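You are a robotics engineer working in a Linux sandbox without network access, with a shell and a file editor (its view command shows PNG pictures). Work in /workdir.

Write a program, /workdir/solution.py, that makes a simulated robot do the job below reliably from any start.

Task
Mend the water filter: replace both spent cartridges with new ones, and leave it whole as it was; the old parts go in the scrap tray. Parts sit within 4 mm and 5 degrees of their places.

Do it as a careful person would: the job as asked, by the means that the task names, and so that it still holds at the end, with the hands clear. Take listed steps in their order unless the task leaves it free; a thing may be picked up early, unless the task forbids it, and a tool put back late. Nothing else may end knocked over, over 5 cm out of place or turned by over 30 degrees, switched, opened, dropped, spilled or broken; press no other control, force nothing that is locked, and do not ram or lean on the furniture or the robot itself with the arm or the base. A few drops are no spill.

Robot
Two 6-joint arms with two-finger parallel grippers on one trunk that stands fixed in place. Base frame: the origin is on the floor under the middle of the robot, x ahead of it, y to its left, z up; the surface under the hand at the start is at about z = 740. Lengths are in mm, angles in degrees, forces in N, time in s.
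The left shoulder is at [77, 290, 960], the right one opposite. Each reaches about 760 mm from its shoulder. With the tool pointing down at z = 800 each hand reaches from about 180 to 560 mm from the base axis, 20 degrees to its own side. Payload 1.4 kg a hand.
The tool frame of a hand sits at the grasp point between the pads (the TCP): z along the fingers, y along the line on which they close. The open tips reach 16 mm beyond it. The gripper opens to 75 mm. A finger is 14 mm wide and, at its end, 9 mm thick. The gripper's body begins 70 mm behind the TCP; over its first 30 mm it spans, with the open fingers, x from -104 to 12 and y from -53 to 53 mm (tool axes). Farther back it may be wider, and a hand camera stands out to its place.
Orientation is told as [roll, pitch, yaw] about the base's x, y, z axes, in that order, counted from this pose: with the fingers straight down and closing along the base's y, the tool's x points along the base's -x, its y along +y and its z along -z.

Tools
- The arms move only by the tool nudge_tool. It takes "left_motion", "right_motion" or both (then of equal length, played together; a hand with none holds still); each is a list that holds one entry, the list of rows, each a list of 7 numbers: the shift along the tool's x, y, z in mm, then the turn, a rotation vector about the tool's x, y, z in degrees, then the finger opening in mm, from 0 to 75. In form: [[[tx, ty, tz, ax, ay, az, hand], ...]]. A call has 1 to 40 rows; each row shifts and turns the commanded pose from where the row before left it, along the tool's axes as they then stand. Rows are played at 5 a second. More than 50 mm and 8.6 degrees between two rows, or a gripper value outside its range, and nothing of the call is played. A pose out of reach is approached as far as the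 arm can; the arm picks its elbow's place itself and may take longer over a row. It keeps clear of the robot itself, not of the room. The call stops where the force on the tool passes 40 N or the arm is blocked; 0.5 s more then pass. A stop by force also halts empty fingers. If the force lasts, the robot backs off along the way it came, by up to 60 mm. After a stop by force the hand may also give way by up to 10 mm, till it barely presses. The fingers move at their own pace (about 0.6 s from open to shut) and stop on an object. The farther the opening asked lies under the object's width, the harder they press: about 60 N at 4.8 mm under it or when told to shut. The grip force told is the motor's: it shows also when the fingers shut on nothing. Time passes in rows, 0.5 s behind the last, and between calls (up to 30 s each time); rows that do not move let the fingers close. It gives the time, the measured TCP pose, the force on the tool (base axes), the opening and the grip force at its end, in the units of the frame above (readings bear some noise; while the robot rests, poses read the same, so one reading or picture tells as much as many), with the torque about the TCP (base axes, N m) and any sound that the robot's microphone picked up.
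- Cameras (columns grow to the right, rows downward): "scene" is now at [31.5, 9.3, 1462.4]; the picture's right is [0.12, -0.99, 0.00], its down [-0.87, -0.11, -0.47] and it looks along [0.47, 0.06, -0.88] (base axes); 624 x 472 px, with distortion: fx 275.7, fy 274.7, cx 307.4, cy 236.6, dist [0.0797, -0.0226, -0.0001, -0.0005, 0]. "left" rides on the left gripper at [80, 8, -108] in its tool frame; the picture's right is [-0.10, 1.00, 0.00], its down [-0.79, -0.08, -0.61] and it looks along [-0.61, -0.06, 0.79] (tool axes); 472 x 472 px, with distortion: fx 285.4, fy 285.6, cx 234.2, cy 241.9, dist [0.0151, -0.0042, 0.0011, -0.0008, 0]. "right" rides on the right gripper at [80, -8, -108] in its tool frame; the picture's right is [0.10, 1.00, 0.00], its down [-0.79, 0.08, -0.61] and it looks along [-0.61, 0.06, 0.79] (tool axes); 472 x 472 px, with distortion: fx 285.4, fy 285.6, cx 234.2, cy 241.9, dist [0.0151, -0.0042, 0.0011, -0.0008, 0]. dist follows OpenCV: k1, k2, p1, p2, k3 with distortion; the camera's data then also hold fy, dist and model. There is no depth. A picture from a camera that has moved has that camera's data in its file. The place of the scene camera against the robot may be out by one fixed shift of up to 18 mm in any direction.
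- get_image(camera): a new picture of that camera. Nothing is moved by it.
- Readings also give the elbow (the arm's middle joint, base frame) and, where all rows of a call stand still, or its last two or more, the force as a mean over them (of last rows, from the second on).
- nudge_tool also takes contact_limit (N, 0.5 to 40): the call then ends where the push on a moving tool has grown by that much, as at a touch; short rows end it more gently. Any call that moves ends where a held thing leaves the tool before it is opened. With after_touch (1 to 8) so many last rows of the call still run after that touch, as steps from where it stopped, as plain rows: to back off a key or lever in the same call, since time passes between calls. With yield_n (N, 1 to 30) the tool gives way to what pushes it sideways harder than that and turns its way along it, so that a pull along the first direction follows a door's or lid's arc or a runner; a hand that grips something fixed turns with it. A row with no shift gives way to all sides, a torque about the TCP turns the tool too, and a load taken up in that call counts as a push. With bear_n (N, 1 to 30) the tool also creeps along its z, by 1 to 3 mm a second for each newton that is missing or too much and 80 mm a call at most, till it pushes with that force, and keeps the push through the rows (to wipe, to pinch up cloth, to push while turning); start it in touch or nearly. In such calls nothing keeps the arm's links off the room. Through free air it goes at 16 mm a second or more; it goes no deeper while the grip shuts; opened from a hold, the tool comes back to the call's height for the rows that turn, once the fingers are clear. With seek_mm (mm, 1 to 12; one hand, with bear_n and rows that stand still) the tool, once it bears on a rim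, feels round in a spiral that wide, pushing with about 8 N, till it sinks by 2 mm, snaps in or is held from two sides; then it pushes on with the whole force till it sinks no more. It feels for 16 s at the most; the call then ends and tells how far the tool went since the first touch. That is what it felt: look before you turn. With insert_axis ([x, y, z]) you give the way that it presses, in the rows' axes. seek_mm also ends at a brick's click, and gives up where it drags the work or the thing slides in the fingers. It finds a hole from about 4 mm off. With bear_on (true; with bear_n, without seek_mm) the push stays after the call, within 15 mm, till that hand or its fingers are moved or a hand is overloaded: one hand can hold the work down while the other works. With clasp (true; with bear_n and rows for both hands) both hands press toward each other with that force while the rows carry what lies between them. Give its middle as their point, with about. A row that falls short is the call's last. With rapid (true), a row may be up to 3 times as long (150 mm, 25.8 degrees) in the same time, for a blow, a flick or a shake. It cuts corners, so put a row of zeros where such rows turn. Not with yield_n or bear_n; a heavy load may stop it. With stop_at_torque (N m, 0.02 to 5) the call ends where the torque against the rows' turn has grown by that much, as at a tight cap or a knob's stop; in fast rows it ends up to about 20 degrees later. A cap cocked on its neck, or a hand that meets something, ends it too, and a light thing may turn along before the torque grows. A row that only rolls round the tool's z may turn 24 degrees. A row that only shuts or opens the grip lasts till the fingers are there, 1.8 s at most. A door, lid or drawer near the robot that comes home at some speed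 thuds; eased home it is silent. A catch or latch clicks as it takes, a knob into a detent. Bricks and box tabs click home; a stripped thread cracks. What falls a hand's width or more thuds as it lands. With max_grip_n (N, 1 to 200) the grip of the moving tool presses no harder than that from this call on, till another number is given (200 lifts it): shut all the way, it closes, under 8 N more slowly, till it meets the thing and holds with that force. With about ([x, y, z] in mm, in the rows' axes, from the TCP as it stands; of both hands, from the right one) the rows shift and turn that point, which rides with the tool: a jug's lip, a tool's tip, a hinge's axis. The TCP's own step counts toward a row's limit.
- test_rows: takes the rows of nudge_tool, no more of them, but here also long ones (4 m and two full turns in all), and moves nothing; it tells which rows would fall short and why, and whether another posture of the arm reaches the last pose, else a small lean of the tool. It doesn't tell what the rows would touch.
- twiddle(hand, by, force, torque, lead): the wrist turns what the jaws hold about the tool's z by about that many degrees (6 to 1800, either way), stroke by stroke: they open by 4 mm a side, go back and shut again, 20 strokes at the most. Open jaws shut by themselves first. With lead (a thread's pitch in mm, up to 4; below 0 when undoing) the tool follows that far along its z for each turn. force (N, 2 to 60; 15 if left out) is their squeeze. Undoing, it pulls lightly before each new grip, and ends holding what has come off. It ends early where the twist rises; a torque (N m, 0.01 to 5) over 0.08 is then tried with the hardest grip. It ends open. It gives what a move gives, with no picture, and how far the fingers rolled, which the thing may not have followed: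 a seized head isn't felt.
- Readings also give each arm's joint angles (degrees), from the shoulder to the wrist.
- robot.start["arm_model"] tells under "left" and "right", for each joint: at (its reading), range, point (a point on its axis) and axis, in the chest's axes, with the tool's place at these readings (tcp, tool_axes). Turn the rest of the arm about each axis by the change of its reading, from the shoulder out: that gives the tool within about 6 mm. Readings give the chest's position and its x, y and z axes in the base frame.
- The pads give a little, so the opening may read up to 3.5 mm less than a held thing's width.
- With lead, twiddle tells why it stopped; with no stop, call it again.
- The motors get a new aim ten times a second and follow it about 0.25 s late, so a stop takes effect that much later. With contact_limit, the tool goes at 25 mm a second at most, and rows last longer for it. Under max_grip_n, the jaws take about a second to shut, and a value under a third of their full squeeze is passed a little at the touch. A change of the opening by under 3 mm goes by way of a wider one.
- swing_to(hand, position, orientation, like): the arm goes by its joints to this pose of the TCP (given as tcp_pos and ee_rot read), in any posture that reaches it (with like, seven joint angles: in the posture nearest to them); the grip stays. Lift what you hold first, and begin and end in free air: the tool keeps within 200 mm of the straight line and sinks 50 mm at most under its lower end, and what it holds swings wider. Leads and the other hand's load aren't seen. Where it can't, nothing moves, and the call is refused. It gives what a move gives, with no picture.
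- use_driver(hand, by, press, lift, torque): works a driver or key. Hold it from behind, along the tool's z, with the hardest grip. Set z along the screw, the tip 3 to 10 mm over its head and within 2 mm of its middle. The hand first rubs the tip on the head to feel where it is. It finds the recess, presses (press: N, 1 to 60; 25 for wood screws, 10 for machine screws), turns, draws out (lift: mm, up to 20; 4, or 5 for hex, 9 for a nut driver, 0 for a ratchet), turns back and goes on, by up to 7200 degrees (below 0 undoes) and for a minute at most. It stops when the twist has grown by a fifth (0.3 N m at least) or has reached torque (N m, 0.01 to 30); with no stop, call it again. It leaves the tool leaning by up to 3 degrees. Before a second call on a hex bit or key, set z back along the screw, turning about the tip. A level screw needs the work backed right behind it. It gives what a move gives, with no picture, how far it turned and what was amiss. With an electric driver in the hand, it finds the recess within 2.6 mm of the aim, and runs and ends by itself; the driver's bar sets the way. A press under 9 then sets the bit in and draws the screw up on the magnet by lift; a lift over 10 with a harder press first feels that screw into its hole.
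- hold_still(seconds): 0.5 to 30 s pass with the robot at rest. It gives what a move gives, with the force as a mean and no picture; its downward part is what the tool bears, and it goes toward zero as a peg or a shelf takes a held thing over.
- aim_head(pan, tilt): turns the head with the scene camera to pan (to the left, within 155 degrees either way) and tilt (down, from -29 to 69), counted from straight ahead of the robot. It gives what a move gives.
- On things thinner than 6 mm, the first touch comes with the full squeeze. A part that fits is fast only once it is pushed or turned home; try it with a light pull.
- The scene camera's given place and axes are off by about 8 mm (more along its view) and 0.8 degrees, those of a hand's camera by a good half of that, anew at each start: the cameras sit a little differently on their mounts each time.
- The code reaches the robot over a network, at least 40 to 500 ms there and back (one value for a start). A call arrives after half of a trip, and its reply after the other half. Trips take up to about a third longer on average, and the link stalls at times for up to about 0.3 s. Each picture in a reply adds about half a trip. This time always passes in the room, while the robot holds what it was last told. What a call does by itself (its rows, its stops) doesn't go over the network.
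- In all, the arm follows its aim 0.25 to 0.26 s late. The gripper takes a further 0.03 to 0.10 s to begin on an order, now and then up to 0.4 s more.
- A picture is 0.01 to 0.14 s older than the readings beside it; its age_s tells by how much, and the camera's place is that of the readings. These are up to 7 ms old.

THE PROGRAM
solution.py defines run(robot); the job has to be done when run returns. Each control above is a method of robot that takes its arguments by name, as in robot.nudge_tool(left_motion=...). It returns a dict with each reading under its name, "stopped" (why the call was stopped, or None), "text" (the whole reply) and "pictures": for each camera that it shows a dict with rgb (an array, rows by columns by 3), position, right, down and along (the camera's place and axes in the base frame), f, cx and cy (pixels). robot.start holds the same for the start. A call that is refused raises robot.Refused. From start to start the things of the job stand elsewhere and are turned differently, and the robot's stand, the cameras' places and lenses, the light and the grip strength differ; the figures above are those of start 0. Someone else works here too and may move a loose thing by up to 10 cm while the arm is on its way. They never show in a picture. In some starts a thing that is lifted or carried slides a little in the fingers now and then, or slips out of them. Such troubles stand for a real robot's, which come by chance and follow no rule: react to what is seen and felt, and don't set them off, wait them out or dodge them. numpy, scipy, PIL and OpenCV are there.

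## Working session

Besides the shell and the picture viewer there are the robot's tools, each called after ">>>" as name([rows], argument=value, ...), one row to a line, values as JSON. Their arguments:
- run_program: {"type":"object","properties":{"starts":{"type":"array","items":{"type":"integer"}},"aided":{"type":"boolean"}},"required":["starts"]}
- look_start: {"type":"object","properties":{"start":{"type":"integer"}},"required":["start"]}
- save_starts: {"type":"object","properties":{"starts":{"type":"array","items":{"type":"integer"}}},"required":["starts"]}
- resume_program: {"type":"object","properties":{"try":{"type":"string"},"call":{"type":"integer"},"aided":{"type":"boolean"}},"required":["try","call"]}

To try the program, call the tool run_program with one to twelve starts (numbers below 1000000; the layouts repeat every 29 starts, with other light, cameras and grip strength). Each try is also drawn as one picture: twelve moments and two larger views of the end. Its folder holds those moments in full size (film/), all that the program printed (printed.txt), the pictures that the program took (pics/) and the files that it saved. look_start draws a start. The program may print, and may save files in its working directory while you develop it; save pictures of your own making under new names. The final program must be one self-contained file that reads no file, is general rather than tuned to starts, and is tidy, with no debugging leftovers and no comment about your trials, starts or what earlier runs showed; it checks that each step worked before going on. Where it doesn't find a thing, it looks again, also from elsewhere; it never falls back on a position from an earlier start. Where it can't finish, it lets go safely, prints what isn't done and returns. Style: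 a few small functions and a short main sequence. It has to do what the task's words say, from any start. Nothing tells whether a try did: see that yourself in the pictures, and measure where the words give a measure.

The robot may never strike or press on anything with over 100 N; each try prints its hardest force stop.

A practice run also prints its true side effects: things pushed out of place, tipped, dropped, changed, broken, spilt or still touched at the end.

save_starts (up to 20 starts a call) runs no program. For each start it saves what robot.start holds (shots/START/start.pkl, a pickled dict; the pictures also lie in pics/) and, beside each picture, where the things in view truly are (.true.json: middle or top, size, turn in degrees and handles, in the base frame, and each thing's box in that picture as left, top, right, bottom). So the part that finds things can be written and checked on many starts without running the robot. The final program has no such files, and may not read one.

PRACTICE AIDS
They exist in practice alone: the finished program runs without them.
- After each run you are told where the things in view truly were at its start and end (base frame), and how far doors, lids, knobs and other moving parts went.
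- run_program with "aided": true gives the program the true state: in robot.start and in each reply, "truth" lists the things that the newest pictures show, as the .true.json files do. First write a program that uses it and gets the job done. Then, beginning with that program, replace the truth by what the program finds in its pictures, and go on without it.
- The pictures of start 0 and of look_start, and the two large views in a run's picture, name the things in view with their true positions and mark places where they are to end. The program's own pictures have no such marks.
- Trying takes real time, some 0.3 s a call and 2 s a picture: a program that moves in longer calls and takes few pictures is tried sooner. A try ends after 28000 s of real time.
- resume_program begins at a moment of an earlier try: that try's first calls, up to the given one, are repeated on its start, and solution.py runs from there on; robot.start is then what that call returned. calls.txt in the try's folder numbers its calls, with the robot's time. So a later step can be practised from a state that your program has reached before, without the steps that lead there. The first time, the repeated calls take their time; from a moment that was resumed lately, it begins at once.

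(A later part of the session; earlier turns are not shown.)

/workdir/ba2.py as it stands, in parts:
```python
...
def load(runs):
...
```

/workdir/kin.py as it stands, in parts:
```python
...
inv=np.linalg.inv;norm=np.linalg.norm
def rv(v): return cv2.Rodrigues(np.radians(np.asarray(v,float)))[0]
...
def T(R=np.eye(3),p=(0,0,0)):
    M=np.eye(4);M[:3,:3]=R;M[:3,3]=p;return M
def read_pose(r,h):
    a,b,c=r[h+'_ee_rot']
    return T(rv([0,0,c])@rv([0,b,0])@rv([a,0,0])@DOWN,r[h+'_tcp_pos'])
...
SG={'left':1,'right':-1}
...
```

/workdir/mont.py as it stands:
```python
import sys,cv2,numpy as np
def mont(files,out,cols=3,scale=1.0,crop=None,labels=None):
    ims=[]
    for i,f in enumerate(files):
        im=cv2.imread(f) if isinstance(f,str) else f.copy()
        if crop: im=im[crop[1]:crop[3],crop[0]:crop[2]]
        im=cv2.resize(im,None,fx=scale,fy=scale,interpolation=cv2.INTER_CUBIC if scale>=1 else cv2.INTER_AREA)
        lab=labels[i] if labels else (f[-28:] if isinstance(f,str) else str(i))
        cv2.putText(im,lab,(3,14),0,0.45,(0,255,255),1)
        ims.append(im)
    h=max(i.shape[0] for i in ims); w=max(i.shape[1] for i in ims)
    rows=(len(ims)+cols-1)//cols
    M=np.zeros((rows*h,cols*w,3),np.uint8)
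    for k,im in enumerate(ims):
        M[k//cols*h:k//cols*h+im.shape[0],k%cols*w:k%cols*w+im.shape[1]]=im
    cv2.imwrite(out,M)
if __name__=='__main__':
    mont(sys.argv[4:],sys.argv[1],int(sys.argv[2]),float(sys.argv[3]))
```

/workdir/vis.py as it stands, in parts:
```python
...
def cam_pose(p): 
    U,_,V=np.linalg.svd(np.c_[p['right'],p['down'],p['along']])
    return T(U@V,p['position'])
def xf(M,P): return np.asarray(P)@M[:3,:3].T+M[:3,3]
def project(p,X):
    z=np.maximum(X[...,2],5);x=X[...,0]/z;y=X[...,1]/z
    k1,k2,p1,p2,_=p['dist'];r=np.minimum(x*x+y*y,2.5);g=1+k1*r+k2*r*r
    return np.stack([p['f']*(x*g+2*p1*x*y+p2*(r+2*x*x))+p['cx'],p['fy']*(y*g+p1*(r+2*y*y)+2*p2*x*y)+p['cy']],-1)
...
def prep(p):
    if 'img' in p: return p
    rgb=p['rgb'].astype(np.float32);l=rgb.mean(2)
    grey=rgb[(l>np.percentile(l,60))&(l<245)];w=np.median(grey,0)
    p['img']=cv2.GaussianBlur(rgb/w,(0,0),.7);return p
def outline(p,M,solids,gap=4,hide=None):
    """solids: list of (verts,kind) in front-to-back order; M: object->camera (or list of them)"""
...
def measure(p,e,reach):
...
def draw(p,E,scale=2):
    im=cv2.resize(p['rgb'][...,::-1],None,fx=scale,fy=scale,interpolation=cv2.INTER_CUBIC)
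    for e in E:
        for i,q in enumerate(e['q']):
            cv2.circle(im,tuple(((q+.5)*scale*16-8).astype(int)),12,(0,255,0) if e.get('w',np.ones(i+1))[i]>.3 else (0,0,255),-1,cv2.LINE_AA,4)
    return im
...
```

View /workdir/v/a.png

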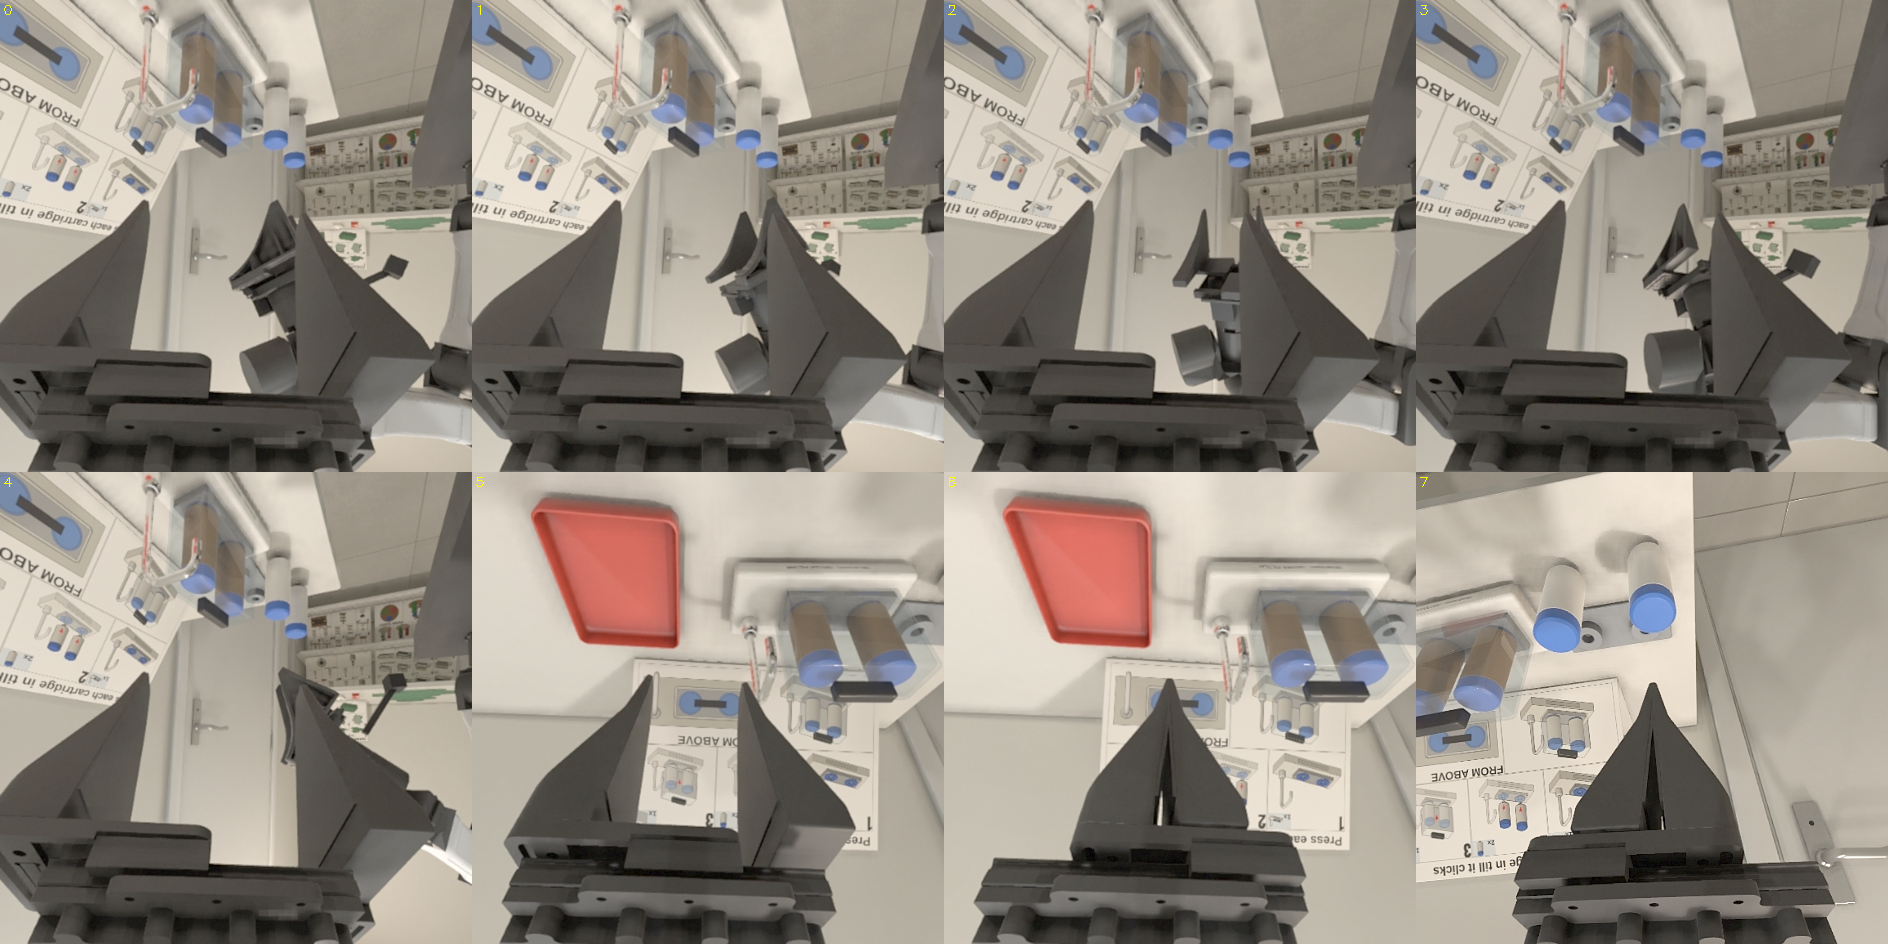

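```bash
cd /workdir; cat > an3.py <<'E'
from vis import *
L=pickle.load(open('runs/006_start13/log.pkl','rb'))
MO={'left':[-1.4,-1.18,0.66,-0.04,-0.28,-0.06],'right':[4.33,2.75,1.6,0.29,0.2,0.09]}
for h in SG:
    ps=[(r['pictures'][h],k['read']) for t,r,k in L if t=='pic' and k['h']==h and 'w' in k][:5]
    p,r=ps[0];N=inv(read_pose(r,h))@cam_pose(p);print(h,np.round(N,3).tolist(),[r[h+'_width'] for p,r in ps])
    C=N@T(rv(MO[h][3:]),MO[h][:3]);o=C[:3,3]
    for ang in np.r_[30:40:1,40:64:2.5]:
        d=np.array([-np.sin(np.radians(ang)),0,np.cos(np.radians(ang))]);out=[]
        for s in (1,-1):
          for side in('out','in'):
            U=[];Wd=[]
            for p,r in ps:
                prep(p);w=r[h+'_width'];u=np.arange(-.9,.9,.001)*s
                q=project(p,xf(inv(C),o+100*(d+u[:,None]*[0,1,0]))).astype(np.float32)
                l=cv2.remap(p['img'].mean(2),q[None,:,0],q[None,:,1],cv2.INTER_LINEAR,borderValue=0)[0]
                Z=np.interp(ang,[32,45,63],[147,115,85]);i0=np.argmin(np.abs(u-(s*(w/2+np.interp(ang,[32,45,63],[1.5,6,12]))-o[1])/Z))
                if l[i0]>.35 or (side=='in' and w<20): continue
                st=1 if side=='out' else -1;i=i0
                while 0<i<len(l)-1 and l[i]<.5: i+=st
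                if 0<i<len(l)-1: U.append(u[i]);Wd.append(s*w/2)
            if len(U)>2:
                Z,c=np.polyfit(U,Wd,1);P=o+Z*d;out.append(f'{side}{s:+d} x{P[0]:6.1f} y{s*(o[1]-c):5.1f} z{P[2]:6.1f}')
            else: out.append(' '*28)
        print(ang,' | '.join(out))
E
python an3.py
```

```text
left [[-0.096, -0.787, -0.609, 79.735], [0.995, -0.076, -0.058, 8.28], [-0.0, -0.612, 0.791, -107.322], [0.0, 0.0, 0.0, 1.0]] [74.8, 59.8, 43.8, 24.8, 0.1]
30.0                              |                              |                              |                             
31.0                              |                              |                              |                             
32.0 out+1 x  10.2 y  2.7 z   6.3 | in+1 x   3.2 y  0.6 z  17.5 | out-1 x   7.9 y  2.0 z  10.0 | in-1 x   3.4 y  0.4 z  17.2
33.0 out+1 x   8.8 y  3.5 z   4.1 | in+1 x  -0.3 y  0.8 z  18.2 | out-1 x   7.6 y  2.9 z   6.0 | in-1 x   0.4 y  0.4 z  17.1
34.0 out+1 x   8.8 y  4.3 z   0.1 | in+1 x  -3.5 y  0.9 z  18.3 | out-1 x   8.3 y  3.4 z   0.8 | in-1 x  -2.3 y  0.2 z  16.6
35.0 out+1 x   9.0 y  4.9 z  -4.1 | in+1 x  -6.2 y  0.9 z  17.6 | out-1 x   8.3 y  4.2 z  -3.1 | in-1 x  -6.0 y  0.4 z  17.3
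36.0 out+1 x   9.0 y  5.5 z  -7.8 | in+1 x  -8.7 y  0.9 z  16.5 | out-1 x   8.6 y  4.8 z  -7.2 | in-1 x  -7.0 y  0.2 z  14.2
37.0 out+1 x   8.4 y  6.5 z -10.5 | in+1 x  -9.6 y  0.7 z  13.4 | out-1 x   8.2 y  5.5 z -10.2 | in-1 x -10.9 y  0.8 z  15.0
38.0 out+1 x   8.6 y  7.0 z -14.2 | in+1 x -11.9 y  0.8 z  12.0 | out-1 x   8.0 y  6.3 z -13.5 | in-1 x -12.5 y  0.8 z  12.8
39.0 out+1 x   9.0 y  8.2 z -17.9 | in+1 x -13.1 y  0.7 z   9.4 | out-1 x   8.4 y  7.3 z -17.1 | in-1 x -13.3 y  0.4 z   9.7
40.0 out+1 x   8.8 y  9.5 z -20.7 | in+1 x -14.7 y  0.7 z   7.3 | out-1 x   8.1 y  8.8 z -19.9 | in-1 x -15.2 y  0.5 z   7.9
42.5 out+1 x   8.5 y 12.6 z -27.7 | in+1 x -19.2 y  0.7 z   2.6 | out-1 x   7.8 y 12.0 z -26.9 | in-1 x -18.9 y  0.2 z   2.3
45.0 out+1 x   8.6 y 15.3 z -34.2 | in+1 x -23.7 y  1.0 z  -2.0 | out-1 x   6.5 y 16.1 z -32.2 | in-1 x -23.1 y  0.5 z  -2.6
47.5 out+1 x   8.4 y 17.8 z -40.1 | in+1 x -27.7 y  1.3 z  -7.0 | out-1 x   7.9 y 17.2 z -39.7 | in-1 x -27.1 y  0.7 z  -7.6
50.0 out+1 x   8.4 y 20.2 z -45.6 | in+1 x -32.5 y  1.8 z -11.3 | out-1 x   7.4 y 20.0 z -44.8 | in-1 x -32.0 y  1.0 z -11.8
52.5 out+1 x   7.8 y 22.2 z -50.4 | in+1 x -35.7 y  1.8 z -17.0 | out-1 x   6.7 y 22.6 z -49.5 | in-1 x -37.3 y  1.5 z -15.8
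55.0 out+1 x   6.1 y 23.8 z -54.1 | in+1 x -40.4 y  2.2 z -21.5 | out-1 x   7.5 y 23.7 z -55.0 | in-1 x -39.9 y  1.5 z -21.9
57.5 out+1 x   6.1 y 23.9 z -58.7 | in+1 x -46.0 y  2.7 z -25.6 | out-1 x   7.2 y 24.1 z -59.5 | in-1 x -43.9 y  1.7 z -26.9
60.0 out+1 x   6.3 y 23.7 z -63.3 | in+1 x  51.4 y-28.8 z -89.4 |                              |                             
62.5 out+1 x   6.8 y 23.5 z -67.8 | in+1 x  46.3 y-29.9 z -88.3 |                              |                             
right [[0.099, -0.788, -0.608, 80.266], [0.995, 0.078, 0.061, -8.104], [-0.001, -0.611, 0.791, -107.857], [0.0, 0.0, 0.0, 1.0]] [75.1, 59.8, 44.1, 25.5, 0.0]
30.0                              |                              |                              |                             
31.0 out+1 x   9.6 y  2.1 z   4.8 |                              | out-1 x   8.9 y  2.6 z   6.1 |                             
32.0 out+1 x   8.0 y  3.3 z   3.0 | in+1 x   2.6 y -0.6 z  11.8 | out-1 x   7.2 y  3.6 z   4.3 | in-1 x   1.9 y -0.1 z  12.8
33.0 out+1 x   7.4 y  4.3 z  -0.2 | in+1 x   0.2 y -0.9 z  10.9 | out-1 x   6.6 y  4.6 z   1.1 | in-1 x  -1.3 y -0.1 z  13.1
34.0 out+1 x   7.0 y  5.3 z  -3.6 | in+1 x  -1.2 y -1.5 z   8.5 | out-1 x   6.9 y  5.2 z  -3.6 | in-1 x  -3.8 y -0.2 z  12.3
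35.0 out+1 x  -6.7 y 13.5 z  12.1 | in+1 x  26.0 y-13.4 z -34.6 | out-1 x   6.7 y  6.0 z  -7.1 | in-1 x  -6.3 y  0.0 z  11.5
36.0 out+1 x   7.9 y  6.1 z -12.4 | in+1 x  -4.6 y -1.5 z   4.9 | out-1 x   6.2 y  6.9 z -10.1 | in-1 x  -7.5 y -0.2 z   8.8
37.0 out+1 x   8.2 y  6.8 z -16.3 | in+1 x  -7.6 y -0.9 z   4.8 | out-1 x   7.2 y  7.2 z -14.9 | in-1 x  -9.4 y -0.1 z   7.1
38.0 out+1 x   9.7 y  7.5 z -21.4 | in+1 x -10.1 y -0.6 z   3.9 | out-1 x   7.3 y  8.4 z -18.4 | in-1 x -11.2 y -0.2 z   5.4
39.0 out+1 x   9.3 y  8.9 z -24.0 | in+1 x -12.2 y -0.4 z   2.5 | out-1 x   8.0 y  9.4 z -22.4 | in-1 x -13.0 y -0.2 z   3.6
40.0 out+1 x  15.2 y  7.9 z -33.9 | in+1 x -13.9 y -0.2 z   0.7 | out-1 x   8.6 y 10.6 z -26.1 | in-1 x -15.2 y -0.0 z   2.3
42.5 out+1 x   7.4 y 13.9 z -31.8 | in+1 x -15.1 y -1.1 z  -7.1 | out-1 x   8.1 y 13.5 z -32.4 | in-1 x -20.4 y  0.4 z  -1.4
45.0 out+1 x   9.4 y 15.6 z -40.1 | in+1 x -23.2 y  0.4 z  -7.5 | out-1 x   7.8 y 16.2 z -38.5 | in-1 x -24.2 y  0.5 z  -6.6
47.5 out+1 x  11.8 y 17.1 z -48.0 | in+1 x -28.7 y  1.0 z -10.9 | out-1 x   7.8 y 18.7 z -44.3 | in-1 x -27.4 y  0.6 z -12.1
50.0 out+1 x   9.0 y 20.3 z -50.7 | in+1 x -33.4 y  1.4 z -15.2 | out-1 x   7.6 y 21.0 z -49.5 | in-1 x -32.2 y  1.0 z -16.1
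52.5 out+1 x   8.8 y 22.5 z -55.5 | in+1 x -39.7 y  1.7 z -18.3 | out-1 x   6.5 y 22.8 z -53.8 | in-1 x -36.2 y  1.2 z -21.0
55.0 out+1 x   8.7 y 23.2 z -60.1 | in+1 x -39.6 y  1.7 z -26.2 | out-1 x   6.0 y 23.3 z -58.2 | in-1 x -41.2 y  1.6 z -25.1
57.5 out+1 x   8.3 y 23.2 z -64.2 | in+1 x -43.7 y  1.9 z -31.1 | out-1 x   6.3 y 23.3 z -62.9 | in-1 x -45.9 y  1.8 z -29.6
60.0                              |                              | out-1 x   6.2 y 23.3 z -67.1 | in-1 x  43.5 y-32.5 z -88.6
62.5                              |                              | out-1 x   6.5 y 23.2 z -71.3 | in-1 x  52.5 y-27.8 z -95.2
```

```bash
cd /workdir; cat > an4.py <<'E'
from vis import *
from mont import mont
np.set_printoptions(precision=2)
F=dict(t0=1.2,z0=12,t1=7.6,xt=0,zt=16,tt=1.2,xi=-23.5,t2=8.6,t3=23.,xa=-8,za=13)
def fingers(F,w):
    tip=np.array([[8,0,F['z0']],[8,F['t0'],F['z0']],[F['xt'],0,F['zt']],[F['xt'],F['tt'],F['zt']],[F['xa'],0,F['za']],[8,F['t1'],-16],[8,1,-16],[F['xi'],.5,-4.5]])
    mid=np.array([[8,F['t2'],-20],[8,F['t3'],-53],[8,12,-53],[8,4,-20]])
    return [((V+[0,w/2,0])*[1,s,1],'dark') for V in(tip,mid) for s in(1,-1)]
P=[]
for i in range(29):
    s=pickle.load(open(f'shots/{i}/start.pkl','rb'))
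    for h in SG:
        p=prep(s['pictures'][h]);P.append(dict(p=p,w=s[h+'_width'],N=inv(read_pose(s,h))@cam_pose(p),x=np.zeros(6)))
def Mof(e,x): return inv(e['N']@T(rv(x[3:]),x[:3]))
def pts(E,sol): return np.vstack([sol[e['k']][0][e['a']]*(1-e['f'][:,None])+sol[e['k']][0][e['b']]*e['f'][:,None] for e in E])
keys=list(F);pr=np.diag([1/5.**2,1/5.**2,1/7.**2]+[1/.3**2]*3)*4
for it,reach in enumerate([25,20,14,10,6,4,3,3,2,2,2]):
    H=np.eye(len(keys))*20;g=np.zeros(len(keys));res=[]
    for e in P:
        p=e['p'];sol=fingers(F,e['w']);M=Mof(e,e['x']);E=outline(p,M,sol,2)
        for x in E: x['off'],x['w']=measure(p,x,reach)
        n,off,w=[np.concatenate([x[k] for x in E]) for k in('n','off','w')];X=pts(E,sol);q=project(p,xf(M,X));df=lambda Y:((project(p,Y)-q)*n).sum(1)*10
        Jc=np.array([df(xf(Mof(e,e['x']+np.eye(6)[i]*.1),X)) for i in range(6)]).T
        Js=np.array([df(xf(M,pts(E,fingers({**F,k:F[k]+.1},e['w'])))) for k in keys]).T
        d=np.zeros(6)
        for k in range(4):
            u=w/(1+((off-Jc@d)/(reach*.3*(3 if k==0 else 1)))**2);A=(Jc.T*u)@Jc+pr;b=(Jc.T*u)@off-pr@e['x'];d=np.linalg.solve(A,b)
        e['x']=e['x']+d;B=(Jc.T*u)@Js;e['sc']=((np.abs(off-Jc@d)<.7)*(w>.3)).mean();e['E']=E;e['sd']=np.sqrt(np.diag(inv(A)))*2
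        if e['sc']>.45: H+=(Js.T*u)@Js-B.T@np.linalg.solve(A,B);g+=(Js.T*u)@off-B.T@d;res+=list(np.abs(off-Jc@d)[w>.3])
    if it>4:
        for k,v in zip(keys,np.linalg.solve(H,g)): F[k]=round(float(F[k]+v),2)
X=np.array([e['x'] for e in P if e['sc']>.45]);print(F,np.median(res),len(X),X.mean(0),X.std(0),P[0]['sd'],np.sort([e['sc'] for e in P]),sep='\n')
for i in(10,24,13): print(i,P[2*i]['x'],P[2*i+1]['x'])
mont([draw(e['p'],e['E'],3)[500:1100,200:1250] for e in P[20:24]],'v/a.png',2,.8)
E
python an4.py
```

```text
{'t0': 2.24, 'z0': 11.48, 't1': 7.23, 'xt': 0.83, 'zt': 13.34, 'tt': 1.2, 'xi': -20.92, 't2': 9.07, 't3': 22.79, 'xa': -5.17, 'za': 11.35}
0.12942522923144012
56
[ 0.25  1.31 -1.89  0.    0.05  0.07]
[2.7  2.77 5.37 0.14 0.11 0.23]
[0.71 0.45 0.51 0.23 0.26 0.15]
[0.19 0.29 0.49 0.49 0.5  0.51 0.51 0.51 0.51 0.51 0.51 0.51 0.52 0.52 0.52 0.52 0.52 0.52 0.53 0.53 0.53 0.53 0.53 0.53 0.53 0.53 0.53 0.53 0.53 0.54 0.54 0.54 0.54
 0.54 0.54 0.54 0.54 0.54 0.54 0.54 0.54 0.54 0.54 0.55 0.55 0.55 0.55 0.55 0.55 0.55 0.55 0.55 0.55 0.55 0.55 0.55 0.55 0.55]
10 [ 1.65 -2.14  7.08 -0.13  0.22  0.34] [-5.18  2.01  9.79 -0.22 -0.12 -0.13]
24 [-5.87 -3.23  5.77 -0.02 -0.14 -0.1 ] [ 1.64  4.64  7.18  0.03 -0.1  -0.29]
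13 [-2.03 -0.21 -2.44 -0.01 -0.05 -0.06] [ 4.79  2.36 -1.07  0.1   0.16  0.23]
```

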